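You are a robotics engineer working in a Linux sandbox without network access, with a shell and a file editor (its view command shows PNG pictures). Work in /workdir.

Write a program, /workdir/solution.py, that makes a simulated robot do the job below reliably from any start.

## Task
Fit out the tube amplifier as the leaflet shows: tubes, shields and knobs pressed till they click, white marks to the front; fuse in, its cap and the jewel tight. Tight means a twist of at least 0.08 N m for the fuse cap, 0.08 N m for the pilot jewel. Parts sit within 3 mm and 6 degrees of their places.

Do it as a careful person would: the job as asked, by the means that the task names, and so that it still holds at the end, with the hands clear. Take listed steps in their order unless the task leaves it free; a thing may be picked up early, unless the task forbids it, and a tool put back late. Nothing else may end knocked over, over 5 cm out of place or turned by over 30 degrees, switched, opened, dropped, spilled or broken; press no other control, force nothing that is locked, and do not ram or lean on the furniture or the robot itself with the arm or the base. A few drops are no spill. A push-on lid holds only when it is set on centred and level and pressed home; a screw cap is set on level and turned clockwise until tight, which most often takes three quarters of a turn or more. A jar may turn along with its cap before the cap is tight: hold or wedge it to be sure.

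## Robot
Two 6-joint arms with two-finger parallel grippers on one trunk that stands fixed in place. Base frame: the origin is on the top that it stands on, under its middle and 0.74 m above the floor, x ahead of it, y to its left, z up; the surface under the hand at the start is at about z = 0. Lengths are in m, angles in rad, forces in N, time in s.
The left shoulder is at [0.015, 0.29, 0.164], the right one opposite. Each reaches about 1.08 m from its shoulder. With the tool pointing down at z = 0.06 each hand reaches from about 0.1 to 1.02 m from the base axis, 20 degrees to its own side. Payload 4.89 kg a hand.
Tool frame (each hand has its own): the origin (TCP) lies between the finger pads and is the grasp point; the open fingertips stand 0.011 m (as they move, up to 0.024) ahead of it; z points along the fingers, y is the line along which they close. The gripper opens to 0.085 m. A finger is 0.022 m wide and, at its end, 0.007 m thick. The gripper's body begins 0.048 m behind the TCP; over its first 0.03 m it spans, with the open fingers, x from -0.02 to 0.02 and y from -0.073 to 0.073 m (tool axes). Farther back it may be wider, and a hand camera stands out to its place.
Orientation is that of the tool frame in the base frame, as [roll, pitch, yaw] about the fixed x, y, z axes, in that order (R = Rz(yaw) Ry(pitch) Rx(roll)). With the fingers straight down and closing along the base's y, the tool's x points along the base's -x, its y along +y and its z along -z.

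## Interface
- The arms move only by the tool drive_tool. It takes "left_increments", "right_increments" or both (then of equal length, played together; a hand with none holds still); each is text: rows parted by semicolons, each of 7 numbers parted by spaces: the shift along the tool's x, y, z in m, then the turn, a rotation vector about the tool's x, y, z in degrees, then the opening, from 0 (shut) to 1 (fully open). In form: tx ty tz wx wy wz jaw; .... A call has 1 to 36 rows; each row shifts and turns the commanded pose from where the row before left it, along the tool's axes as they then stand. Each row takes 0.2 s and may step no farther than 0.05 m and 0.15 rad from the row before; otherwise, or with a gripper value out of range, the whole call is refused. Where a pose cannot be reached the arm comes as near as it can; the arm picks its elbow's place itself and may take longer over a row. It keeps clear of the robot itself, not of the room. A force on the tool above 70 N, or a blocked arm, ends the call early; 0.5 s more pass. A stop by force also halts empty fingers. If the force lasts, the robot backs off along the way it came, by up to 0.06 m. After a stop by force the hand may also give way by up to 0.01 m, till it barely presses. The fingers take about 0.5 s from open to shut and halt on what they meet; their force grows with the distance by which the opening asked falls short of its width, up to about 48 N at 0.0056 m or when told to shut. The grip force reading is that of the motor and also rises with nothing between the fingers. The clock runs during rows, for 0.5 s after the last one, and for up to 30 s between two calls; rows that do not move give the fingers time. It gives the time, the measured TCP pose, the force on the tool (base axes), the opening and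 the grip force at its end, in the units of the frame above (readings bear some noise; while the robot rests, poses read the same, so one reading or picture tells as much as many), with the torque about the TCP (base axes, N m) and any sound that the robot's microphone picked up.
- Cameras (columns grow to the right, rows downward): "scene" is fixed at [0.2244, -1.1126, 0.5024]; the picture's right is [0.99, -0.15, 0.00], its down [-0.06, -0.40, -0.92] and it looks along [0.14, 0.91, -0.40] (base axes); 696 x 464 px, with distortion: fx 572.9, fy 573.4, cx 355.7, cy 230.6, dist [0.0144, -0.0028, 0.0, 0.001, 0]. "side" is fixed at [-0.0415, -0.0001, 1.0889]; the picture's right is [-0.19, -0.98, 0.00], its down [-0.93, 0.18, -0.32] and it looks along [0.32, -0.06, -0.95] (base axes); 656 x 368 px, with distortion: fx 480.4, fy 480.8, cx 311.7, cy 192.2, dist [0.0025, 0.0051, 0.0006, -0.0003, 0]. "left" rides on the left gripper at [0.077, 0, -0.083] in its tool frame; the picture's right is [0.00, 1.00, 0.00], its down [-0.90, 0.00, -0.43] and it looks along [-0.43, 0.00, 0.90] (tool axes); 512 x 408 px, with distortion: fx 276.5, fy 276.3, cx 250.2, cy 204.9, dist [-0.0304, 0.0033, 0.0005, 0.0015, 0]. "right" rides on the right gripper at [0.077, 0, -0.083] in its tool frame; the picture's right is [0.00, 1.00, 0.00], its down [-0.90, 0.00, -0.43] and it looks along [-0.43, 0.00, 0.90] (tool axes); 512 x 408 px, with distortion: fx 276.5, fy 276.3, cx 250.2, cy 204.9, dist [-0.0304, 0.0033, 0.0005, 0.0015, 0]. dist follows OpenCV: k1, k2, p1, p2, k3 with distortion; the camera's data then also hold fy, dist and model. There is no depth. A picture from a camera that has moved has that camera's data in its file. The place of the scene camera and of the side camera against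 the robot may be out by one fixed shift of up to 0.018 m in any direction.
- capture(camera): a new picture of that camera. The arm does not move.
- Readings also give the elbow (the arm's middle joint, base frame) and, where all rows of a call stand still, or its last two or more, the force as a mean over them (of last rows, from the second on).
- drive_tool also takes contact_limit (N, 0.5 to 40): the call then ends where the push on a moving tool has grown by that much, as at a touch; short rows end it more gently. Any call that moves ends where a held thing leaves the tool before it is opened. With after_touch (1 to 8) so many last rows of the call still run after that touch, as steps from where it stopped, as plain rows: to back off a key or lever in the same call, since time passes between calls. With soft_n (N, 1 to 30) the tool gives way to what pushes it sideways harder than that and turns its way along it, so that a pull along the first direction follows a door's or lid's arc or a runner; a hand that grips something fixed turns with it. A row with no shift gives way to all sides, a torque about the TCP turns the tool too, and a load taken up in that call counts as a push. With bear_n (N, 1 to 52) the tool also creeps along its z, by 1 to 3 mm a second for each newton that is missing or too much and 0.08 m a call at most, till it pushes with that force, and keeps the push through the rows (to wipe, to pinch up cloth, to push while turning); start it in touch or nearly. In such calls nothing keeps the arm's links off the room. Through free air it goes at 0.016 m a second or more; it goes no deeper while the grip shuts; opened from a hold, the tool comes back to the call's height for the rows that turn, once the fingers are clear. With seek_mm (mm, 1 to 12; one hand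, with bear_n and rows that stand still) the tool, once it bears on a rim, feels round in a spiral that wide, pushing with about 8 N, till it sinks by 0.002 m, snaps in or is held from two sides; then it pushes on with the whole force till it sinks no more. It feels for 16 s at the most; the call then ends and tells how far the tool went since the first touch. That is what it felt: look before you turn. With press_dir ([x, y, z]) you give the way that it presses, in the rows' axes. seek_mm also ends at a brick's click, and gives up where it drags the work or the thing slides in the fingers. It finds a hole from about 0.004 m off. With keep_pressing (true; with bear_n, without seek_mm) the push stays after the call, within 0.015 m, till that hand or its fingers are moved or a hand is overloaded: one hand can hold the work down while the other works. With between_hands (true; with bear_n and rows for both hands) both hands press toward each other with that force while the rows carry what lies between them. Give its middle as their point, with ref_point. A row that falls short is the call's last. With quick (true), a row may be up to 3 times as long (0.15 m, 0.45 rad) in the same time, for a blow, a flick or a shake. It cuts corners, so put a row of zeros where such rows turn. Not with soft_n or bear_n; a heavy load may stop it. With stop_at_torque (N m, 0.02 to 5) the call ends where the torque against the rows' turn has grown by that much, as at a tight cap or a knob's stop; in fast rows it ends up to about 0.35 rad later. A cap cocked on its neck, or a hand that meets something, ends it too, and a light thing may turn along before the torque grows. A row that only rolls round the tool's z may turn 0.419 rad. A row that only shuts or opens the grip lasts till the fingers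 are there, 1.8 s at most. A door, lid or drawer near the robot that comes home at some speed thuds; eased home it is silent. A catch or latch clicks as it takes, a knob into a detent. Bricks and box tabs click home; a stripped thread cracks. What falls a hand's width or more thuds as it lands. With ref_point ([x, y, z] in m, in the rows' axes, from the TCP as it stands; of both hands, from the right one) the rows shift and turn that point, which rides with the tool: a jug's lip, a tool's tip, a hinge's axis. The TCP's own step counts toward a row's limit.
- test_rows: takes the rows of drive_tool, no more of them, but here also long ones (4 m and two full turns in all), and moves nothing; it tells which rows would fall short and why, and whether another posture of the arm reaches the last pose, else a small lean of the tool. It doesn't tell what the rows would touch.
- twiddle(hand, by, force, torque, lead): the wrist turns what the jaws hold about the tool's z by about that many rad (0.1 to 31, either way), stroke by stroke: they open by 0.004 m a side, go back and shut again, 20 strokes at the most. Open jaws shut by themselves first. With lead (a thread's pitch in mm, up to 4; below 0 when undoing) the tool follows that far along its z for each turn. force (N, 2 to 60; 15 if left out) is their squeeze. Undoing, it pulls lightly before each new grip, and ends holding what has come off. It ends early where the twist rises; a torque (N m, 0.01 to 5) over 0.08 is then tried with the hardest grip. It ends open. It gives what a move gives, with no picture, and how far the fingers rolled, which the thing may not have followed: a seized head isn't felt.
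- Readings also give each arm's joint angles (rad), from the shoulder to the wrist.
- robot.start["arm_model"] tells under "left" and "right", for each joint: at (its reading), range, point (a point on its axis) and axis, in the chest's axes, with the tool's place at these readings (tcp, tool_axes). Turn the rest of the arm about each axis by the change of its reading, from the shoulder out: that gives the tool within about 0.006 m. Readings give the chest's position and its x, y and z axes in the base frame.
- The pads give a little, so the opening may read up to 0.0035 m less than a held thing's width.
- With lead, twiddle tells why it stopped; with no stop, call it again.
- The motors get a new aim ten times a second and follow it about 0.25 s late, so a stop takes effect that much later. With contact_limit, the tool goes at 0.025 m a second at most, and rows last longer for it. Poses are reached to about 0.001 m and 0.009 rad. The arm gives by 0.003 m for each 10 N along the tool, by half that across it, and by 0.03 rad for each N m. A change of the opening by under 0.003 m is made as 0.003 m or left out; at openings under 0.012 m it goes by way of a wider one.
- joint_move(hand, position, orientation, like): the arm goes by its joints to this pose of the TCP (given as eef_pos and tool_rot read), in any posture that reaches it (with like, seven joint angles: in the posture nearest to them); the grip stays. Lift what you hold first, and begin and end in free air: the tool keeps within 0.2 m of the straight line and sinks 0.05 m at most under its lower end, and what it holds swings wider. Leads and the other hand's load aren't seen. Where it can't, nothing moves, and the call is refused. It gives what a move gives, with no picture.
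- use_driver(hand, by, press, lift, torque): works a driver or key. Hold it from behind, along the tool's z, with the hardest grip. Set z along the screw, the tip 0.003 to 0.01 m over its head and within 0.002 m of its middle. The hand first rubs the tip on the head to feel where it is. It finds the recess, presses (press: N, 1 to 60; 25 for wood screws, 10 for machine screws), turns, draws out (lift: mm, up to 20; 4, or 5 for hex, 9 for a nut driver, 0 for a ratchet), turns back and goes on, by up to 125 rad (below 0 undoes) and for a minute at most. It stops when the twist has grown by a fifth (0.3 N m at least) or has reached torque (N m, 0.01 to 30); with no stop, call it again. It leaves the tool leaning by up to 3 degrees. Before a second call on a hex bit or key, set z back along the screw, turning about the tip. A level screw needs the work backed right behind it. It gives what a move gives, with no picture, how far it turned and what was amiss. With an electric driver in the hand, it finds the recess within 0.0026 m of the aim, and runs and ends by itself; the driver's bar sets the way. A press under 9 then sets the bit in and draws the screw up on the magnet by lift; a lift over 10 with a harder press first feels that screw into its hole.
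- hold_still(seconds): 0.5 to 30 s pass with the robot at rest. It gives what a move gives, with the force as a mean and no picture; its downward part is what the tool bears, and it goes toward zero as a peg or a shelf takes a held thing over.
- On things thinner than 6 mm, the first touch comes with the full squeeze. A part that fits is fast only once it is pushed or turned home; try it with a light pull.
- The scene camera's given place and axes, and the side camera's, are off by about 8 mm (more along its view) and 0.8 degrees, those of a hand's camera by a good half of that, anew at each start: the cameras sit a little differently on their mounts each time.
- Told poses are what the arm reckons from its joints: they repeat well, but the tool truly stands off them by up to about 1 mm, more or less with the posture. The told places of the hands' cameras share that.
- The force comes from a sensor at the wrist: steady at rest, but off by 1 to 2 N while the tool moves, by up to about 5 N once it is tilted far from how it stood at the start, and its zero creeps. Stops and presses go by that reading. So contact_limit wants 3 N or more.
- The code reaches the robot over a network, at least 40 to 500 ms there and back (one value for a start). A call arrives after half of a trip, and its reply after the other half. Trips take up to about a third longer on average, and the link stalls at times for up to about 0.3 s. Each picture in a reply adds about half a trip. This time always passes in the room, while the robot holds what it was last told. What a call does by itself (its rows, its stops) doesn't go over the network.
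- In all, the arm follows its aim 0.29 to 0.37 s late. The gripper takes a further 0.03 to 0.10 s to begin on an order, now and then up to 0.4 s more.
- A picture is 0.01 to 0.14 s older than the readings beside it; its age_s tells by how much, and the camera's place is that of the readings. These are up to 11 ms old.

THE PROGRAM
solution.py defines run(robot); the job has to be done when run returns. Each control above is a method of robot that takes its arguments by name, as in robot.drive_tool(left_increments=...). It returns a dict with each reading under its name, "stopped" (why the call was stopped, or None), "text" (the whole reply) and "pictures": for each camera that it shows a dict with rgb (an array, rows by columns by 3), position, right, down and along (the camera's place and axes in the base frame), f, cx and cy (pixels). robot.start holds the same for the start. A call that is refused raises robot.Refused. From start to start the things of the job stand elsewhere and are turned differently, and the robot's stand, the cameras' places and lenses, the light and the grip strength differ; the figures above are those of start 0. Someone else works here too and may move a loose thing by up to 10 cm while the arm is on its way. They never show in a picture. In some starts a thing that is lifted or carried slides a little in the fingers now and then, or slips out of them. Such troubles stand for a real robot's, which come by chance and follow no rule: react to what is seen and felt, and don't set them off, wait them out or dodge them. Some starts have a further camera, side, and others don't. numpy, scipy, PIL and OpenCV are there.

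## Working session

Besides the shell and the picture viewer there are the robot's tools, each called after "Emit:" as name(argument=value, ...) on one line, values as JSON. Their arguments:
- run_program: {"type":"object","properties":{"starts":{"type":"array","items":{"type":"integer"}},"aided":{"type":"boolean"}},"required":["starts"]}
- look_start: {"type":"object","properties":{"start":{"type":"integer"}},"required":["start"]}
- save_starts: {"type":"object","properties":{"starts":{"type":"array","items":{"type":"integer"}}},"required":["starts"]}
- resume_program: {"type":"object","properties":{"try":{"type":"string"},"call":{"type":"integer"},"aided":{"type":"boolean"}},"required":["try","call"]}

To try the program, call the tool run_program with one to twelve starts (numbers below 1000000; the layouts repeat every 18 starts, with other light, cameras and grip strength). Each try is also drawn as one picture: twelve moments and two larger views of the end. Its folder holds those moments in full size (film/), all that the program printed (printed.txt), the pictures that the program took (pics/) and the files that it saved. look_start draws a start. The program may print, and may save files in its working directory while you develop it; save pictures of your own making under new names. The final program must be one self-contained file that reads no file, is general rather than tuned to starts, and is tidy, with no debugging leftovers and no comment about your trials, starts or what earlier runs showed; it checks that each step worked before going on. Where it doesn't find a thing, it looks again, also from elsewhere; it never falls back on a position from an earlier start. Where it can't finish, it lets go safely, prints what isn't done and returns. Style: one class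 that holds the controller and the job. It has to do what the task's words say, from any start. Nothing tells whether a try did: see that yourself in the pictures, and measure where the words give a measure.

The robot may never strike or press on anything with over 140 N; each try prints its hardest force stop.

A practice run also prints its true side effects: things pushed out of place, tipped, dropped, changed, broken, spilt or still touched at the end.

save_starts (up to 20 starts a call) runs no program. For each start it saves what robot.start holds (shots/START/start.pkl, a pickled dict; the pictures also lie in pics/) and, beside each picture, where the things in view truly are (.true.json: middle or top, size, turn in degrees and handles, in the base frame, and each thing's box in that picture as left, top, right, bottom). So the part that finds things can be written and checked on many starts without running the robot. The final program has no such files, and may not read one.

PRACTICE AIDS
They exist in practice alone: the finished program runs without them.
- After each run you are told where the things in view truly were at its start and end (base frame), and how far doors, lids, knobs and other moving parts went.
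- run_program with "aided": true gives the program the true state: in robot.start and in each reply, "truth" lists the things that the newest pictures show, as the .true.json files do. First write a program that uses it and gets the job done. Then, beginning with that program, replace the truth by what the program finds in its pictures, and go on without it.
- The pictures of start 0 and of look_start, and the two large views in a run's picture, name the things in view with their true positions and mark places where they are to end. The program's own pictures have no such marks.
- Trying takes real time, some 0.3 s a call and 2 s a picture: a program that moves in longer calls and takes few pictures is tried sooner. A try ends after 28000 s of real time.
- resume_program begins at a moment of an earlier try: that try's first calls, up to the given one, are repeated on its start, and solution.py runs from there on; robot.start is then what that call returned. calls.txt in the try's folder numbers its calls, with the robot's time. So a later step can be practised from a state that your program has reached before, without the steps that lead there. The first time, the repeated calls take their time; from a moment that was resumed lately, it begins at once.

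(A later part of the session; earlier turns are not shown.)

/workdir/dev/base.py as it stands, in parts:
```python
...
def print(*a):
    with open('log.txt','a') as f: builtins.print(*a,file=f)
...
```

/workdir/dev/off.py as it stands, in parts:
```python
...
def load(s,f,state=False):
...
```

```bash
cd /workdir; cat src/f_survey.py src/g_plan.py
```

```text
    # ---- Surveys and close looks

    def chart(self, view):
        """Lower the clutter map to the lowest rays that reach the bare bench in a picture."""
        self.shades(view)
        bare = np.uint8((view.bench * view.known > 0.5) & ~view.vivid)
        labels = cv2.connectedComponents(cv2.erode(bare, disc(1)), connectivity=4)[1]
        board = self.on_amp(list(product(np.linspace(-0.14, 0.14, 8), np.linspace(-0.33, 0.33, 16), [MAT])))
        pixels = self.project(view, board).astype(int)
        columns, rows = pixels[((pixels >= 0) & (pixels < bare.shape[::-1])).all(1)].T
        bare = np.float32(np.isin(labels, labels[rows, columns]) & (labels > 0))
        bare = cv2.erode(bare, disc(0 if self.mounts[view.hand].any() else 4))
        rows, columns = np.mgrid[0.5 : CELLS[0] : 2, 0.5 : CELLS[1] : 2]
        grid = np.stack([rows, columns, 0 * rows], -1) * CELL + [*CORNER, 0]
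        lowest = np.full(rows.shape, UNSEEN, np.float32)
        for height in np.arange(0.26, -0.001, -0.01):
            lowest[sample(bare, self.project(view, grid + height * UP)) > 0.5] = max(height, 0)
        self.clutter = np.minimum(self.clutter, lowest.repeat(2, 0).repeat(2, 1))
        self.clutter[self.fixtures() > 0] = 0.0

    @staticmethod
    def hand_for(name):
        return "left" if KINDS[name].rack else "right"

    def sift(self, found, wanted):
        """The surest of the parts found: one for each spot, and no more than are wanted."""
        kept = []
        for part in sorted(found, key=lambda part: -part.score):
            gaps = [np.linalg.norm((self.middle(part) - self.middle(other))[:2]) for other in kept]
            room = sum(other.name == part.name for other in kept) < wanted.count(part.name)
            if room and part.score > part.kind.likeness and min(gaps, default=1.0) > 0.019:
                kept.append(part)
        return kept

    def survey(self, hand):
        """Look over one hand's side of the bench and list the loose parts there anew."""
        names = [name for name in KINDS if self.hand_for(name) == hand]
        fitted = [part.name for part in self.parts if part.place is not None]
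        wanted = [name for name in names for _ in KINDS[name].places[fitted.count(name) :]]
        names = sorted(set(wanted))
        views, found = [], []
        lookouts = LOOKOUTS[hand]
        for batch in (lookouts[: len(lookouts) // 2], lookouts[len(lookouts) // 2 :]):
            for spot, distance, yaw, tilt in batch:
                target = self.on_amp([*spot, MAT])
                view = self.view_from(hand, target, distance, self.amp[2] + yaw, tilt)
                if view is not None:
                    self.chart(view)
                    views.append(view)
            racked = self.detect_racked(views, names)
            found = self.sift(racked, wanted)
            if len(found) < len(wanted):
                found = self.sift(racked + self.detect(views, names), wanted)
            if len(found) == len(wanted):
                break
        self.parts = found + [part for part in self.parts
                              if part.place is not None or part.name not in names]
        for part in found:
            patch = np.zeros(CELLS, np.float32)
            self.raise_patch(patch, self.body(part), 1.0)
            self.clutter[cv2.dilate(patch, disc(0.014 / CELL)) > 0] = 0.0

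    def close_up(self, hand, part, target, directions):
        """A picture of a point on a part from the first of these yaws and tilts that will do."""
        ground = self.ground(part)
        for (yaw, tilt), distance in product(directions, (0.18, 0.22)):
            eye = target - distance * frame(yaw, tilt) @ SIGHT
            if self.unobstructed(eye, target + 0.008 * np.eye(3) * [1, 1, -1], ground).all():
                view = self.view_from(hand, target, distance, yaw, tilt)
                if view is not None:
                    return view
        return None

    @staticmethod
    def around(yaw, spread, tilts):
        """Yaws and tilts, those nearest to this yaw first."""
        turns = sorted(range(-spread, spread + 1, 20), key=abs)
        return [(yaw + turn, tilt) for turn in turns for tilt in tilts]

    def adopt(self, part, fits):
        """Take over the pose of the best of these fits, if the part is there at all."""
        best = max(fits, key=lambda fit: fit.score, default=None)
        if best is None or best.score < part.kind.likeness - 0.1:
            raise RuntimeError(f"the {part.name} is no longer where it was seen")
        part.foot, part.axis, part.score = best.foot, best.axis, best.score

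    def locate(self, view, part):
        """Bring a part's place up to date from a close picture; a rack leaves it little play."""
        if view is None:
            raise RuntimeError(f"the {part.name} cannot be seen")
        if part.racked:
            part.foot = self.match([view], part, 0.0015).foot
        else:
            self.adopt(part, [self.refine([view], part, 0.012)])

    def find_mark(self, hand, part):
        """Go round an upright part until its white mark shows."""
        target = part.foot + part.kind.mark[2] / 1000 * UP
        yaws = [self.amp[2] - SIDES[hand] * turn for turn in (0, -75, 75, 180, -130, 130)]
        best = 0.0
        while yaws and best < 0.08:
            view = self.close_up(hand, part, target, self.around(yaws.pop(0), 40, (0, 20, -20, 40)))
            if view is not None:
                seen = Record(**vars(part))
                self.locate(view, seen)
                mark, strength = self.read_mark(view, seen)
                if strength > max(best + 0.005, 0.03):
                    part.mark, best = mark, strength
                    yaws.insert(0, mark + 180)
        if best < 0.04:
            raise RuntimeError(f"the mark of the {part.name} was not found")

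    def find_posture(self, hand, part):
        """See from two sides whether a part stands or lies, and which end is its foot."""
        middle = self.middle(part)
        views, yaw = [], self.amp[2] - SIDES[hand] * 30
        for spread in (160, 60):
            views.append(self.close_up(hand, part, middle, self.around(yaw, spread, (0, 15, -15))))
            yaw = self.where(hand).yaw - SIDES[hand] * 90
        views = [view for view in views if view is not None]
        guesses = self.guesses(middle, -UP, [part.name], self.fixtures())
        self.adopt(part, self.best_fits(views, views[0], guesses) if views else [])
        if part.kind.hole is None:
            return
        if abs(part.axis[2]) < 0.5:
            views = []
            for way in (part.axis, -part.axis):
                end = self.middle(part) + way * part.kind.length / 2
                directions = self.around(bearing(-way), 20, (-20, -5))
                directions += self.around(bearing(way), 20, (65, 55))
                views.append(self.close_up(hand, part, end, directions))
        if sum(self.read_end(view, part) for view in views if view is not None) < 0:
            part.foot, part.axis = part.foot + part.kind.length * part.axis, -part.axis

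    def examine(self, hand, part):
        """Find out from close by what the survey leaves open about a part."""
        if part.kind.mark and part.axis[2] > 0.5:
            self.find_mark(hand, part)
        elif not part.racked and (part.score < 0.85 or part.axis[2] < 0.5):
            self.find_posture(hand, part)
        part.sure = True

    # ---- Grips and where they lead

    @staticmethod
    def endwise(part, yaw):
        """Whether fingers at this yaw close on the two ends of a part."""
        return abs(level(yaw + 90) @ part.axis) > 0.7

    def width_of(self, part, yaw):
        if self.endwise(part, yaw):
            return part.kind.length
        return part.kind.width if part.axis[2] > -0.5 else 2 * part.kind.radius

    def grasp_of(self, part, yaw, tilt):
        """The pose in which the pads take a part, clear of what it rests on and will stand on."""
        forward = frame(yaw, tilt)[:, 2]
        kind, axis = part.kind, part.axis
        along = abs(forward @ (UP if self.endwise(part, yaw) else axis))
        corner = PAD * (along + np.sqrt(max(1 - along**2, 0.0)))
        spare = max(corner + min(0.0025, kind.radius / 3) - kind.width / 2, 0)
        height = kind.grips[bool(along < 0.99)] + corner
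        if self.endwise(part, yaw):
            centre = self.middle(part) + spare * UP
        else:
            centre = part.foot + axis * (height if axis[2] > -0.5 else kind.length - height)
            back = axis * (forward @ axis) - forward
            centre += (axis[2] < 0.5) * spare * back / max(np.linalg.norm(back), 1e-6)
        return pose(centre - (fingertip(self.width_of(part, yaw)) - PAD) * forward, yaw, tilt)

    def hold_of(self, part, point, axes):
        """How a part sits in the hand that takes it at this point, with these axes."""
        yaw = bearing(axes[:, 1]) - 90
        endwise = self.endwise(part, yaw)
        axis = axes.T @ part.axis * ([0, 1, 0] if endwise else [1, 0, 1])
        axis /= np.linalg.norm(axis)
        middle = axes.T @ (self.middle(part) - point) * [1, 0, 1]
        return Record(part=part, width=self.width_of(part, yaw), axis=axis,
                      foot=middle - axis * part.kind.length / 2,
                      turn=None if part.mark is None else part.mark - yaw,
                      lean=90.0 if endwise else np.degrees(np.arctan2(axis[0], -axis[2])))

    @staticmethod
    def carrying(hold, foot, yaw, tilt):
        """The pose that brings the foot of a held part to this point."""
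        return pose(foot - frame(yaw, tilt) @ hold.foot, yaw, tilt)

    def has_room(self, hand, width, poses, ground):
        """Whether the hand has room at these poses to open from a grip of this width."""
        cloud = hand_cloud(width + 2 * GAP)
        return all(self.posture(hand, goal) and self.headroom(hand, goal, cloud, ground) > 0.001
                   for goal in poses)

    def can_go(self, hand, poses):
        return self.in_reach(hand, self.route(hand, poses[0], SPAN), poses[1:])

    @staticmethod
    def approach(grasp):
        """The poses from which the hand looks at a part, goes on and takes it."""
        forward = frame(grasp.yaw, grasp.tilt)[:, 2]
        return [shifted(grasp, -share * STANDOFF * forward) for share in (1.0, 0.6, 0.3, 0.0)]

    def grasps(self, hand, part, ground):
        """The grips for which there is room round a part, the likeliest first, with their holds."""
        if abs(part.axis[2]) < 0.5:
            tilts = (45, -45, -30, 60, -20, 30, -60, 0, 15)
            turns = (0, 180) if part.kind.rack else (0, 180, 90, -90)
            yaws = [bearing(part.axis) + turn for turn in turns]
        else:
            tilts = (0, 15, -15, 30, -30, 45, -45) if part.axis[2] > 0 else (45, -45, -30, 60)
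            first = self.amp[2] if part.mark is None else part.mark + 180
            yaws = [first + turn for turn in sorted(range(-165, 181, 15), key=abs)]
        for tilt, yaw in product(tilts, yaws):
            grasp = self.grasp_of(part, yaw, tilt)
            if self.has_room(hand, self.width_of(part, yaw), self.approach(grasp)[::-1], ground):
                yield grasp, self.hold_of(part, grasp.point, frame(yaw, tilt))

    def seatings(self, hand, hold, place, ground):
        """The poses in which the hand can put what it holds into a place on the amplifier."""
        kind = hold.part.kind
        if abs(hold.lean) > (50 if kind.rack else 3):
            return
        turns = sorted(range(-165, 181, 15), key=abs) if hold.turn is None else [180 - hold.turn]
        for turn in turns:
            goal = self.carrying(hold, self.on_amp([*place, kind.home]), self.amp[2] + turn, hold.lean)
            sweep = [shifted(goal, 0, swing) for swing in (-10, 0, 10)]
            if self.has_room(hand, hold.width, sweep, ground):
                yield goal

    def clearings(self, hand, part):
        """Points on the bare mat or table where a part can be set down, the roomiest first."""
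        ground = self.obstacles(0.0, part)
        board = self.fixtures() > 0
        flat = np.where(board, abs(ground - MAT) < 0.001, ground < 0.001)
        flat &= cv2.morphologyEx(np.uint8(board), cv2.MORPH_GRADIENT, disc(0.02 / CELL)) == 0
        room = cv2.distanceTransform(np.uint8(ground < MAT + 0.009), cv2.DIST_L2, 5) * CELL
        points = np.dstack([*np.mgrid[: CELLS[0], : CELLS[1]] * CELL, ground]) + [*CORNER, 0]
        inward = abs((points - self.on_amp([0, 0, 0])) @ spin(self.amp[2]))
        reach = np.linalg.norm((points - self.bases[hand])[..., :2], axis=-1)
        good = flat & (room > 0.035) & (points[..., 0] > OWN_ROOM + 0.06) & (reach > 0.3)
        good &= (inward[..., 0] < 0.26) & (inward[..., 1] < 0.42)
        merit = np.where(good, np.minimum(room, 0.07) - 0.08 * abs(reach - 0.42), -1.0)
        for _ in range(8):
            best = np.unravel_index(merit.argmax(), merit.shape)
            if merit[best] > -1:
                yield points[best]
                merit[np.linalg.norm(points - points[best], axis=-1) < 0.04] = -1.0

    def stagings(self, hand, hold, upright, clearings, ground):
        """The poses that set a held part down, upright or lying, such that a better grip follows."""
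        part = hold.part
        tilts = [hold.lean] if upright else [wrap(hold.lean + 90), wrap(hold.lean - 90)]
        tilts = [tilt for tilt in tilts if abs(tilt) < 72]
        for spot, tilt, turn in product(clearings, tilts, sorted(range(-150, 181, 30), key=abs)):
            yaw = self.amp[2] + turn
            rest = self.resting(part.name, spot, frame(yaw, tilt) @ hold.axis, spot[2])
            goal = self.carrying(hold, rest.foot, yaw, tilt)
            if self.has_room(hand, hold.width, [goal], ground):
                leans = (abs(later.lean) for _, later in self.grasps(hand, rest, ground))
                if any(lean < (3 if upright else 62) for lean in leans):
                    yield goal

    def destination(self, hand, hold, place, aim, clearings, ground):
        """The first pose in reach that takes a held part "home", or sets it "upright" or "lying"."""
        if aim == "home":
            goals = self.seatings(hand, hold, place, ground)
        else:
            goals = self.stagings(hand, hold, aim == "upright", clearings, ground)
        return next((goal for goal in islice(goals, 12) if self.can_go(hand, [goal])), None)

    def plan(self, hand, part, place):
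        """A grip on a part, and what to do in it: go home if possible, else make a better grip."""
        clearings = list(self.clearings(hand, part))
        aims = ["home", "lying"] if part.kind.rack else ["home", "upright", "lying"]
        grounds = [self.obstacles(margin, part) for margin in (0.008, 0.004, 0.002)]
        refused = set()
        for aim, ground in product(aims[: 1 if part.racked or part.place else 3], grounds):
            for grasp, hold in self.grasps(hand, part, ground):
                key = round(grasp.yaw), grasp.tilt
                if key in refused or (aim == "home" and not any(self.seatings(hand, hold, place, grounds[1]))):
                    continue
                if aim != "home" and not any(self.stagings(hand, hold, aim == "upright", clearings, grounds[1])):
                    continue
                if not self.can_go(hand, self.approach(grasp) + [shifted(grasp, CRUISE * UP)]):
                    refused.add(key)
                elif self.destination(hand, hold, place, aim, clearings, grounds[1]) is not None:
                    return grasp, aim
        raise RuntimeError(f"there is no way to take the {part.name}")
```

```bash
cd /workdir; cat src/h_handle.py src/i_job.py src/z_run.py; cat dev/x3.py dev/x5.py dev/mk.sh
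```

```text
    # ---- Taking, setting down and putting in

    def holding(self, hand, width):
        return abs(self.opening(hand) - width) < 0.003

    def clicked(self):
        return self.sounds.rfind("snap") > self.sounds.rfind("pop")

    def take(self, hand, part, grasp):
        """Go to a part and shut the fingers on it."""
        poses = self.approach(grasp)
        width = self.width_of(part, grasp.yaw)
        jaw = width + 2 * GAP
        self.go(hand, poses[0], jaw)
        self.move(hand, poses[1:2])
        self.feel(hand, grasp)
        if np.linalg.norm(self.measured(hand)[0] - grasp.point) < 0.004:
            self.pause(hand, jaw=0.0)
            if self.holding(hand, width):
                self.held[hand] = self.hold_of(part, *self.measured(hand))
                self.held[hand].taken = grasp
                return
            self.pause(hand, jaw=jaw)
        self.move(hand, poses[:1], step=0.01)
        raise RuntimeError(f"the fingers missed the {part.name}")

    def unclasp(self, hand):
        """Open the fingers; with the load gone, the hand stands where it was last told."""
        self.pause(hand, 2, jaw=self.held[hand].width + 2 * GAP)
        self.aims[hand] = self.measured(hand)[0], self.aims[hand][1]

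    def release(self, hand, place=None):
        """Open the fingers and lift them off the part."""
        hold = self.held[hand]
        part = hold.part
        if place is not None:
            part.foot, part.axis = self.on_amp([*place, part.kind.home]), UP
        if hold.turn is not None:
            part.mark = self.where(hand).yaw + hold.turn
        part.place = place
        self.unclasp(hand)
        self.held[hand] = None
        self.rise(hand, 0.04, step=0.015)

    def check_turn(self, hand, view):
        """See where the mark of a held part stands, since the part may turn in the fingers."""
        hold = self.held[hand]
        point, axes = self.measured(hand)
        aloft = Record(kind=hold.part.kind, foot=point + axes @ hold.foot)
        mark, strength = self.read_mark(view, aloft)
        slid = wrap(mark - bearing(axes[:, 1]) + 90 - hold.turn)
        if strength > 0.12 and abs(slid) < 45:
            hold.turn += slid

    def pick(self, hand, part, grasp):
        """Look at a part once more, take it and lift it; return False if it is fast."""
        if part.place is None:
            directions = [(grasp.yaw, np.clip(grasp.tilt, -15, 30))]
            directions += self.around(grasp.yaw, 160, (10, 30, -15))
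            top = self.middle(part) + abs(part.axis[2]) * part.kind.length / 4 * UP
            view = self.close_up(hand, part, top, directions)
            self.locate(view, part)
            if part.mark is not None:
                mark, strength = self.read_mark(view, part)
                part.mark = mark if strength > 0.14 else part.mark
            turn = wrap(4 * (bearing(part.axis) - grasp.yaw)) / 4 if abs(part.axis[2]) < 0.5 else 0
            grasp = self.grasp_of(part, grasp.yaw + turn, grasp.tilt)
            width = self.width_of(part, grasp.yaw)
            if not self.has_room(hand, width, self.approach(grasp), self.obstacles(0.0, part)):
                raise RuntimeError(f"there is no room round the {part.name}")
        self.take(hand, part, grasp)
        if part.place is not None and self.feel(hand, shifted(grasp, 0.01 * UP)):
            self.move(hand, [grasp])
            return False
        self.rise(hand, 0.03, step=0.01)
        return True

    def set_down(self, hand, goal):
        """Lower a held part until it touches the bench, and let go of it."""
        hold = self.held[hand]
        part = hold.part
        self.go(hand, shifted(goal, 0.025 * UP))
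        if not self.feel(hand, shifted(goal, -0.006 * UP)):
            raise RuntimeError(f"the {part.name} met nothing to rest on")
        axes = frame(goal.yaw, goal.tilt)
        part.foot, part.axis = goal.point + axes @ hold.foot, axes @ hold.axis
        part.sure, part.score = False, 0.0
        self.release(hand)

    def rim(self, foot):
        """How far over this point a part's foot first meets its hole or its post."""
        return max(self.height_at(self.ground(), foot) - foot[2], 0.0)

    def sink(self, hand, goal, entry):
        """Lower a held part into a hole whose rim is this much higher; return whether it is in."""
        hold = self.held[hand]
        down = [float(share) for share in -frame(goal.yaw, goal.tilt)[2]]
        near = min(0.0035, 0.6 * entry)

        def short():
            return self.measured(hand)[0][2] - goal.point[2]

        for turn in (0, 16, -16) if hold.turn is not None and hold.part.kind.rack else (0, 0, 0):
            self.move(hand, [shifted(goal, (entry + 0.016) * UP, turn)])
            self.feel(hand, shifted(goal, -0.003 * UP, turn))
            first = short()
            if first < near:
                return True
            stopped = self.pause(hand, bear_n=8, seek_mm=4, press_dir=down) or ""
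            if short() < near or "held" in stopped and (short() < 0.0075 or first - short() > 0.004):
                return True
            self.rise(hand, 0.012, step=0.012)
        return False

    def insert(self, hand, place, goal):
        """Carry a held part to its place on the amplifier and lower it in."""
        hold = self.held[hand]
        part, kind = hold.part, hold.part.kind
        entry = self.rim(self.on_amp([*place, kind.home]))
        self.go(hand, shifted(goal, (entry + 0.06) * UP))
        view = self.look(hand)
        if hold.turn is not None and kind.rack:
            self.check_turn(hand, view)
        self.track_amp(hand, view)
        yaw = goal.yaw if hold.turn is None else self.amp[2] + 180 - hold.turn
        goal = self.carrying(hold, self.on_amp([*place, kind.home]), yaw, hold.lean)
        if np.linalg.norm((self.where(hand).point - goal.point)[:2]) > 0.008:
            self.go(hand, shifted(goal, (entry + 0.06) * UP))
        if not self.holding(hand, hold.width):
            raise RuntimeError(f"the {part.name} slipped out of the fingers")
        self.sounds = ""
        if not self.sink(hand, goal, entry):
            raise RuntimeError(f"the {part.name} would not go in")

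    def put_back(self, hand):
        """Return a held part to where it was taken."""
        hold = self.held[hand]
        part = hold.part
        if part.racked or part.place is not None:
            goal = hold.taken
            entry = self.rim(part.foot)
            self.go(hand, shifted(goal, (entry + 0.03) * UP))
            if not self.sink(hand, goal, entry):
                self.feel(hand, goal)
            self.release(hand, part.place)
        else:
            self.set_down(hand, hold.taken)

    # ---- Making fast

    def upright_grasp(self, hand, part, turn):
        """A straight grip on a part on the amplifier, with room for this turn."""
        ground = self.obstacles(0.004, part)
        for yaw in sorted(range(-165, 181, 15), key=abs):
            grasp = self.grasp_of(part, self.amp[2] + yaw - turn / 2, 0)
            sweep = [shifted(grasp, 0, share * turn) for share in (0, 0.5, 1)]
            if self.has_room(hand, part.kind.width, sweep, ground) and self.can_go(hand, sweep):
                return grasp
        raise RuntimeError(f"there is no room for the hand at the {part.name}")

    def align(self, hand, part):
        """Turn a part in its place until its white mark is seen to face the front."""
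        for _ in range(5):
            target = part.foot + part.kind.mark[2] / 1000 * UP
            tilts = (-10, 5) if part.kind.rack else (15, 0)
            view = self.close_up(hand, part, target, self.around(self.amp[2], 40, tilts))
            if view is None:
                break
            self.track_amp(hand, view)
            part.mark, strength = self.read_mark(view, part)
            turn = wrap(self.amp[2] + 180 - part.mark)
            if strength < 0.1:
                break
            if abs(turn) < (4.5 if self.clicked() else 1.6):
                return
            turn = np.clip(turn, -60, 60)
            self.take(hand, part, self.upright_grasp(hand, part, turn))
            goal = shifted(self.where(hand), 0, turn)
            if self.clicked():
                self.rise(hand, 0.024, step=0.004)
                if not self.sink(hand, goal, self.rim(part.foot)):
                    raise RuntimeError(f"the {part.name} would not go back in")
            else:
                self.play(hand, self.rows(hand, [goal], turn=3.0), stop_at_torque=0.3)
            self.release(hand, part.place)
        raise RuntimeError(f"the mark of the {part.name} could not be brought to the front")

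    def press(self, hand, part):
        """Press on a part with shut fingers, harder and harder, until it clicks."""
        yaw = self.upright_grasp(hand, part, 0).yaw
        goal = pose(part.foot + (part.kind.length + fingertip(0)) * UP, yaw)
        self.go(hand, shifted(goal, 0.015 * UP), jaw=0.0)
        self.feel(hand, shifted(goal, -0.003 * UP))
        for force in (15, 25, 33, 41, 50):
            if not self.clicked():
                self.pause(hand, 6, bear_n=force)
        self.move(hand, [shifted(goal, 0.03 * UP)])

    def snap(self, hand, part):
        """Press a part home with its mark to the front; return whether it clicked."""
        for _ in range(3):
            if part.kind.mark:
                self.align(hand, part)
            if self.clicked():
                break
            self.press(hand, part)
            if not self.clicked():
                break
        return self.clicked()

    def twist(self, hand):
        """The torque against a clockwise turn."""
        return self.readings[hand + "_wrist_torque"][2]

    def swing(self, hand, part):
        """The poses between which the hand has room to turn a part in its place."""
        middle = self.grasp_of(part, self.where(hand).yaw, 0)
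        ground = self.obstacles(0.002)
        ends = []
        for way in (1, -1):
            swings = [shifted(middle, 0, way * angle) for angle in range(10, 45, 5)]
            free = takewhile(lambda end: self.has_room(hand, part.kind.width, [end], ground), swings)
            ends.append([swings[0], *free][-1])
        return ends

    def tighten(self, hand, last, zero):
        """Turn on by small steps, as far as a pose; return whether the part is tight by then."""
        twists = []
        while wrap(self.where(hand).yaw - last.yaw) > 2 and len(twists) < 9:
            rows = self.rows(hand, [shifted(self.where(hand), 0, -3)], turn=1.5)
            self.play(hand, rows + [([0.0] * 6, rows[-1][1])])
            twists.append(self.twist(hand) - zero)
            if min(twists[-2:]) > SEATED:
                return True
        return len(twists) > 5 and min(twists[-4:]) > TIGHT

    def screw(self, hand, place):
        """Screw a held part on, stroke by stroke, and let go; return whether it is tight."""
        part = self.held[hand].part
        kind = part.kind
        part.foot, part.axis, part.place = self.on_amp([*place, kind.home]), UP, place
        first, last = self.swing(hand, part)
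        snug, tight, zero = False, False, self.twist(hand)
        for _ in range(int(1500 / (first.yaw - last.yaw))):
            if snug:
                snug, tight = False, self.tighten(hand, last, zero)
            else:
                rows = self.rows(hand, [pose(self.where(hand).point, last.yaw)], turn=6.0)
                stopped = self.play(hand, rows, bear_n=4, stop_at_torque=0.2)
                snug = bool(stopped) or self.twist(hand) - zero > SNUG
            if tight:
                break
            self.unclasp(hand)
            self.move(hand, [first])
            zero = self.twist(hand)
            self.pause(hand, 1, jaw=0.0)
            if not self.holding(hand, kind.width):
                break
        self.release(hand, place)
        return tight

    # ---- The job

    def fit(self, hand, part, place):
        """Bring a part to a place, by way of better grips if need be, and make it fast there."""
        for _ in range(5):
            if not part.sure:
                self.examine(hand, part)
            grasp, aim = self.plan(hand, part, place)
            if not self.pick(hand, part, grasp):
                if part.name in SCREWED:
                    return self.screw(hand, part.place)
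                self.release(hand, part.place)
                return True
            clearings = list(self.clearings(hand, part))
            for margin in (0.004, 0.002):
                goal = self.destination(hand, self.held[hand], place, aim, clearings, self.obstacles(margin))
                if goal is not None:
                    break
            else:
                raise RuntimeError(f"there is nowhere to take the {part.name}")
            if aim != "home":
                self.set_down(hand, goal)
                continue
            self.insert(hand, place, goal)
            if part.name in SCREWED:
                return self.screw(hand, place)
            self.release(hand, place)
            return part.name == "fuse" or self.snap(hand, part)
        raise RuntimeError(f"the {part.name} could not be stood up")

    def open_places(self, name):
        filled = [part.place for part in self.parts if part.name == name and part.done]
        return [place for place in KINDS[name].places if place not in filled]

    def choose(self, hand, name, skip):
        """The next part of a kind, and the place in which to try it."""
        parts = [part for part in self.parts if part.name == name and not part.done]
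        if not parts:
            raise RuntimeError(f"no {name} was found")
        parts.sort(key=lambda part: part.first_x)
        pairs = sorted(zip(parts, self.open_places(name)), key=lambda pair: pair[0].axis[2] < 0.5)
        pairs = [pair for pair in pairs if pair[0].place is not None] or pairs
        part, place = pairs[skip % len(pairs)]
        if name != "shield":
            return part, part.place or place
        return part, min([place] + self.open_places(name), key=part.tried.count)

    def let_go(self, hand):
        """Put back what the hand still holds, and get it clear."""
        hold = self.held[hand]
        if hold is not None and self.holding(hand, hold.width):
            self.put_back(hand)
        self.held[hand] = None
        here = self.where(hand)
        out = level(bearing(here.point - self.bases[hand]))
        for shift in (0.05 * UP, 0.04 * UP + 0.03 * out, 0.01 * UP + 0.06 * out):
            if self.in_reach(hand, [shifted(here, shift)]):
                return self.move(hand, [shifted(here, shift)], step=0.015)

    def fit_all(self, name):
        """Fill each place of a kind, looking over the bench anew after any mishap."""
        hand = self.hand_for(name)
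        self.use(hand)
        if self.amp is None:
            self.find_amp(hand)
        if not self.mounts[hand].any():
            self.calibrate(hand)
            self.survey(hand)
        mishaps = 0
        for _ in range(12):
            if not self.open_places(name):
                return
            try:
                part, place = self.choose(hand, name, mishaps)
                part.done = self.fit(hand, part, place)
                part.tried = part.tried + [place]
            except (RuntimeError, self.robot.Refused) as trouble:
                mishaps += 1
                if mishaps > 5:
                    raise
                print(f"Looking again, since {trouble}.")
                self.let_go(hand)
                self.survey(hand)
        raise RuntimeError(f"a {name} would not hold in its place")

    def work(self):
        """Fit the parts in the leaflet's order, and take the hands away."""
        try:
            for name in KINDS:
                self.fit_all(name)
            print("The amplifier is fitted out.")
        except (RuntimeError, self.robot.Refused) as trouble:
            missing = [f"{len(self.open_places(name))} x {name}" for name in KINDS if self.open_places(name)]
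            print(f"Gave up, since {trouble}. Not fitted: {', '.join(missing)}.")
        for hand in SIDES:
            try:
                self.let_go(hand)
                self.park(hand)
            except (RuntimeError, self.robot.Refused) as trouble:
                print(f"The {hand} hand is not clear, since {trouble}.")


def run(robot):
    Fitter(robot).work()
def desc(p): return '%s foot%s ax%s mark %s sc %.2f'%(p.name,(p.foot*1000).round(1),p.axis.round(2),None if p.mark is None else round(float(wrap(p.mark)),1),p.score)
def ps(g): return None if g is None else '%s y%.0f t%.0f'%((g.point*1000).round(1),wrap(g.yaw),g.tilt)
np.set_printoptions(suppress=True,linewidth=200)
class Job(Dev):
    TAGS=('survey','find_mark','find_posture','pick','insert','align','calibrate')
    def L(s,*a): log('%6.1f #%d'%(s.t(),s.robot.n),*a)
    def tr(s,p):
        T=[t for t in s.readings.get('truth') or [] if t['name']==NAMES[p.name]]
        if not T: return ''
        m=s.middle(p); t=min(T,key=lambda t:np.linalg.norm(m-t['centre']))
        return '| truth d%s mark %.0f T%d'%(((m-t['centre'])*1000).round(1),wrap(t['yaw']-90),t['tilt'])
    def survey(s,h):
        s.tag='survey'; super().survey(h); s.L('survey',h,'amp',s.amp.round(4))
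        for p in s.parts:
            if p.place is None and s.hand_for(p.name)==h: log('      ',desc(p))
    def calibrate(s,h): s.tag='cal'; k=s.keep; s.keep=False; super().calibrate(h); s.keep=k
    def examine(s,h,p):
        s.tag='exam'
        try: super().examine(h,p)
        finally: s.L(' examined',desc(p),s.tr(p))
    def read_end(s,v,p): e=super().read_end(v,p); s.L('   end v%d %.2f cos %.2f'%(v.n,e,(s.eye(v)[0]-p.foot)@p.axis/np.linalg.norm(s.eye(v)[0]-p.foot))); return e
    def read_mark(s,v,p): m=super().read_mark(v,p); s.L('   mark v%d %s %.1f/%.2f'%(v.n,s.tag,wrap(m[0]),m[1]),s.tr(p) if hasattr(p,'name') else ''); return m
    def plan(s,h,p,place):
        c=time.process_time(); n=s.robot.n; g,aim=super().plan(h,p,place); s.L(' plan',p.name,place,ps(g),aim,'cpu %.1f calls %d'%(time.process_time()-c,s.robot.n-n)); return g,aim
    def adopt(s,p,fits):
        super().adopt(p,fits)
        if s.tag=='pick': s.L('   seen',desc(p),s.tr(p))
    def pick(s,h,p,g):
        s.tag='pick'; r=super().pick(h,p,g); s.L(' picked',r,'open',s.opening(h),'foot',(s.held[h].foot*1000).round(1)); return r
    def set_down(s,h,g): s.L(' set down',ps(g)); super().set_down(h,g)
    def insert(s,h,place,g): s.tag='insert'; s.L(' insert',ps(g)); super().insert(h,place,g)
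    def track_amp(s,h,v):
        a=s.amp.copy(); n=s.n; super().track_amp(h,v); d=s.amp-a
        if s.n>n or np.hypot(*d[:2])>.001: s.L('   amp moved',(d[:2]*1000).round(1),d[2].round(2),'extra views',s.n-n)
    def align(s,h,p): s.tag='align'; super().align(h,p)
    def feel(s,h,g):
        r=super().feel(h,g)
        if r or s.held[h]: s.L('   feel',r,((s.measured(h)[0]-g.point)*1000).round(1),'F',s.force(h))
        return r
    def play(s,h,rows,**o):
        r=super().play(h,rows,**o)
        s.strokes=getattr(s,'strokes',0)+1 if o.get('bear_n')==4 else getattr(s,'strokes',0)*('contact_limit' not in o)
        if o.get('bear_n')==4 and not r and s.strokes>1 and abs(s.twist(h))<.06 and np.abs(s.force(h)).max()<12: return r
        if 'bear_n' in o or 'stop_at_torque' in o or (r and 'contact_limit' not in o):
            s.L('   ',{k:v for k,v in o.items() if k!='press_dir'},(s.measured(h)[0]*1000).round(1),'y%.1f'%wrap(s.where(h).yaw),'F',s.force(h),'Tz',s.twist(h),(r or '')[-70:],'CLICK' if s.clicked() else '')
        return r
    def tighten(s,h,l,z): y=s.where(h).yaw; r=super().tighten(h,l,z); s.L('   tighten',r,'strokes',s.strokes,'zero',z,'Tz',s.twist(h),'turn %.1f'%wrap(y-s.where(h).yaw)); return r
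    def note(s,reply):
        for l in reply['text'].splitlines():
            if 'heard' in l and 'snap' not in l: s.L('   !!',l)
        return super().note(reply)
    def fit(s,h,p,place):
        s.L('FIT',desc(p),place)
        pickle.dump({k:v for k,v in vars(s).items() if k not in('robot','readings')},open('state%04d.pkl'%s.robot.n,'wb'))
        try: r=super().fit(h,p,place)
        except Exception as e: s.L('TROUBLE',repr(e),traceback.format_exc().splitlines()[-7:-1:2]); raise
        s.L('DONE' if r else 'NOT FAST',p.name); return r
class Counted:
    def __init__(s,r): s.r=r; s.n=0; s.start=r.start; s.Refused=r.Refused
    def __getattr__(s,k):
        def f(**a): s.n+=1; return getattr(s.r,k)(**a)
        return f
def verdict(s):
    if 'truth' not in s.robot.start: return
    s.keep=False; s.view_from('right',s.on_amp([0,0,0]),.54,0,25)
    T={(t['name'],*t['centre']):t for t in s.readings.get('truth') or []}
    ch=[t for t in T.values() if 'chassis' in t['name']] or [dict(centre=[*s.amp[:2].round(4),0],yaw=round(s.amp[2]-90,1))]
    a=np.array(ch[0]['centre'])*[1,1,0]; out=[]; Z={'rectifier':.105,'power tube':.113,'preamp tube':.096,'shield':.102,'fuse':.09,'fuse cap':.098,'jewel':.08,'knob':.079}
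    for n,k in KINDS.items():
        for pl in k.places:
            ts=[t for t in T.values() if t['name']==NAMES[n]]; goal=a+spin(ch[0]['yaw']+90)@[*pl,Z[n]]
            t=min(ts,key=lambda t:np.linalg.norm(goal-t['centre']),default=None)
            if t is None or np.linalg.norm(goal-t['centre'])>.02: out.append('' if n in('preamp tube','fuse') and t is None else n[:4]+':?'); continue
            d=(t['centre']-goal)*1000; e=wrap(t['yaw']-ch[0]['yaw']) if k.mark else 0
            if np.abs(d).max()>1.6 or abs(d[2])>.6 or abs(e)>2.5 or t['tilt']>1: out.append('%s:%s/%d/T%d'%(n[:4],d.round(0),e,t['tilt']))
    s.L('VERDICT amp',ch[0]['centre'],ch[0]['yaw'],' '.join(filter(None,out)))
def run(robot):
    s=Job(Counted(robot))
    try: s.work()
    except Exception: log(traceback.format_exc()); raise
    s.L('END cpu',round(time.process_time())); verdict(s)

def run(robot):
    import re
    s=Job(Counted(robot)); h='right'
    log(ps(s.where(h)), s.readings['right_joint angles'], s.readings['right_elbow'], s.readings['text'][:600])
    for c in ('scene','side'):
        try: cv2.imwrite(c+'.png',robot.capture(camera=c)['pictures'][c]['rgb'][...,::-1])
        except Exception as e: log(e)
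    s.jaws[h]=0; s.move(h,[shifted(s.where(h),.15*UP),pose([.45,-.35,.3],80,30),pose([.45,-.42,.3],0,0)])
    rng=np.random.default_rng(0); out=[]
    for k in range(700):
        while True:
            r=rng.uniform(.1,.3); g=pose([*(s.bases[h]+r*level(rng.uniform(-20,75)))[:2],rng.uniform(.03,.28)],rng.uniform(-180,180),rng.uniform(-45,60))
            if s.posture(h,g): break
        p=s.posture(h,g); yaw=p.pan+p.roll; yaw+=wrap(g.yaw-yaw); far=pose([*(s.bases[h]+.4*level(bearing(g.point-s.bases[h])))[:2],.25],yaw,g.tilt)
        rows=s.rows(h,[pose(far.point,yaw/2,g.tilt/2),far,g],step=1.,turn=170.)
        try: t=robot.test_rows(**s.script(h,rows))['text']
        except robot.Refused as e: t='REF'
        out.append((g.point,g.yaw,g.tilt,t[:200]))
    pickle.dump(out,open('self.pkl','wb'))
#!/bin/sh
# mk.sh [experiment ...]: build solution.py
cd /workdir
cat src/[a-y]_*.py > dev/core.py
if [ -n "$1" ]; then cat dev/core.py dev/harness.py > solution.py; for x in "$@"; do cat dev/$x.py >> solution.py; done; else cat dev/core.py src/z_run.py > solution.py; fi
python -m py_compile solution.py
```

```bash
cd /workdir/dev; cat harness.py; cat > a.py <<'E'
import pickle, collections,re
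o=pickle.load(open('../runs/033_start78/self.pkl','rb'))
c=collections.Counter(re.sub(r'[-\d.]+','#',t) for *_,t in o)
for k,v in c.most_common(30): print(v,k)
E
python a.py
```

```text
import builtins, pickle, time, traceback
def log(*a):
    with open('log.txt','a') as f: builtins.print(*a,file=f)
NAMES={'rectifier':'rectifier tube','power tube':'power tube','preamp tube':'preamp tube','shield':'tube shield','fuse':'glass fuse','fuse cap':'fuse cap','jewel':'pilot jewel','knob':'amplifier knob'}
class Dev(Fitter):
    n=0; tag='v'; keep=True
    def view_of(s,hand,picture):
        v=super().view_of(hand,picture); s.n+=1; v.n=s.n
        if s.keep:
            pic=dict(picture); rgb=pic.pop('rgb'); name='v%03d_%s'%(s.n,s.tag); cv2.imwrite(name+'.png',rgb[...,::-1])
            h=s.held[hand]
            pickle.dump(dict(pic=pic,hand=hand,read={k:x for k,x in s.readings.items() if k not in('pictures','arm_model')},mounts=dict(s.mounts),amp=s.amp,
                hold=None if h is None else dict(name=h.part.name,foot=h.foot,axis=h.axis),
                parts=[{k:x for k,x in vars(p).items() if k!='kind'} for p in s.parts]),open(name+'.pkl','wb'))
        return v
    def t(s): return round(s.readings['time_s'],1)
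594 every row is in reach
56 right hand would fall short: row # (row #: the arm would meet the robot's body; short by # m and # rad; no clear posture reaches the last pose from here; it does with the tool turned by [#,
19 right hand would fall short: row # (row #: the arm would meet the robot's body; short by # m and # rad; no clear posture reaches the last pose from here; it does with the tool turned by [#, 
17 right hand would fall short: row # (row #: the arm would meet the robot's body; short by # m and # rad; no clear posture reaches the last pose from here)
6 right hand would fall short: row # (row #: the arm would meet the robot's body; short by # m and # rad; no clear posture reaches the last pose from here; it does with the tool turned by [#, #
2 right hand would fall short: row #, # (row #: joint # at its end (# is at the shoulder); short by # m and # rad; no clear posture reaches the last pose from here; it does with the tool turned 
2 right hand would fall short: row #, # (row #: joint # at its end (# is at the shoulder); short by # m and # rad; no clear posture reaches the last pose from here)
2 right hand would fall short: row #, # (row #: joint # at its end (# is at the shoulder); short by # m and # rad; another posture of the arm reaches the last pose)
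1 right hand would fall short: row # (row #: joint # at its end (# is at the shoulder); short by # m and # rad; no clear posture reaches the last pose from here; it does with the tool turned by 
1 right hand would fall short: row #, # (row #: joint # at its end (# is at the shoulder); short by # m and # rad; no clear posture reaches the last pose from here; it does with the tool turned b
```

View /workdir/runs/033_start78/scene.png

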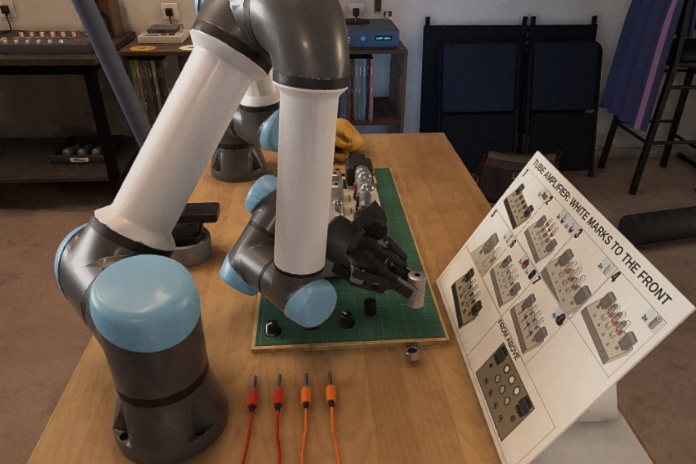

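```bash
cd /workdir/dev; cat off.py tp.py; grep -n "forearm" -B6 -A6 ../runs/032_start78/log.txt | cut -c1-260
```

```text
"""offline access to saved views"""
import sys,glob,pickle,numpy as np,cv2,os
sys.path.insert(0,'/workdir/dev')
from core import *
import core
START=pickle.load(open("/workdir/shots/0/start.pkl","rb"))
NAMES={'rectifier':'rectifier tube','power tube':'power tube','preamp tube':'preamp tube','shield':'tube shield','fuse':'glass fuse','fuse cap':'fuse cap','jewel':'pilot jewel','knob':'amplifier knob'}
def fitter(cls=Fitter): return cls(Record(start=START))
def load(s,f,state=False):
    d=pickle.load(open(f[:-4]+'.pkl','rb')); pic=dict(d['pic']); pic['rgb']=cv2.imread(f[:-4]+'.png')[...,::-1]
    s.readings.update(d['read'])
    if state:
        s.mounts=d['mounts']; s.amp=d['amp']; s.parts=[Record(kind=KINDS[p['name']],**p) for p in d['parts']]
    h=d['hold']; s.held={k:None for k in SIDES}
    if h: s.held[d['hand']]=Record(part=Record(name=h['name'],kind=KINDS[h['name']]),foot=h['foot'],axis=h['axis'])
    v=s.view_of(d['hand'],pic); v.truth=d['read'].get('truth'); v.raw=pic['rgb']; v.d=d; v.file=f
    return v
"""tp.py run[:call] ...: plan every loose right-hand part of a saved state, offline"""
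from crops import *
import time
for a in sys.argv[1:]:
    run,_,n=a.partition(':'); f=sorted(glob.glob('../runs/%s/state%s*.pkl'%(run.replace('/','_start'),n and '%04d'%int(n))))[-1]
    s=fitter(); vars(s).update(pickle.load(open(f,'rb'))); s.can_go=lambda h,p: s.route(h,p[0],SPAN) is not None
    for k in s.parts: k.kind=KINDS[k.name]
    for k in s.parts:
      if k.place is None and k.name in('shield','fuse cap','jewel'):
        t=time.time(); C=list(s.clearings('right',k))
        try:
            g,aim=s.plan('right',k,k.kind.places[0]); h=s.hold_of(k,g.point,frame(g.yaw,g.tilt)); d=s.destination('right',h,k.kind.places[0],aim,C,s.obstacles(.004,k))
            print(a,k.name,s.middle(k).round(3),k.axis.round(1),'y%d t%d'%(wrap(g.yaw),g.tilt),aim,s.width_of(k,g.yaw),'->',d.point.round(3),'y%d t%d'%(wrap(d.yaw),d.tilt),round(time.time()-t,1))
        except RuntimeError as e: print(a,k.name,k.foot.round(3),k.axis.round(2),e,[(round(wrap(a.yaw)),a.tilt) for a,h in s.grasps('right',k,s.obstacles(.002,k))])
128- 527.5 #355  examined shield foot[ 284.6 -192.6   27. ] ax[1. 0. 0.] mark None sc 0.88 | truth d[ 0.1 -0.6  0. ] mark -179 T90
129- 527.5 #357  plan shield (-0.002, -0.056) [ 323.  -192.6   40.5] y-180 t-20 upright cpu 0.3 calls 2
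130- 535.7 #360    seen shield foot[ 283.4 -193.4   27. ] ax[1. 0. 0.] mark None sc 0.94 | truth d[-1.1 -1.4  0. ] mark -179 T90
131- 548.6 #367  picked True open 0.0292 foot [-30.6  -0.   27.7]
132- 548.6 #368  set down [ 410.5 -248.2   50.2] y150 t70
133- 555.2 #370     {} [ 407.8 -253.2   95.3] y150.0 F [-1.  -0.8  0.5] Tz 0.11 earm on something outside); the commanded pose is now the measured one CLICK
134: 555.2 #370 TROUBLE RuntimeError('a move was stopped: stopped in row 22 (right hand): the arm was blocked (forearm on something outside); the commanded pose is now the measured one') ['           ~~~~~~~~~~~^^^^^^^^^^^^^^^^^', '    self.move(hand, poses)',
135- 555.2 #370  set down [ 321.8 -193.4   40.5] y-180 t-20
136- 563.2 #373    feel True [0.4 0.4 8. ] F [ 1.5 -0.2  0.5]
137- 586.0 #387 survey right amp [ 0.3097  0.0494 -0.1147]
138-       shield foot[ 285.6 -193.8   27. ] ax[1. 0. 0.] mark None sc 0.89
139-       knob foot[ 249.1 -250.8   12. ] ax[0. 0. 1.] mark None sc 0.81
140-       fuse cap foot[ 352.1 -225.1   12. ] ax[0. 0. 1.] mark None sc 0.80
```

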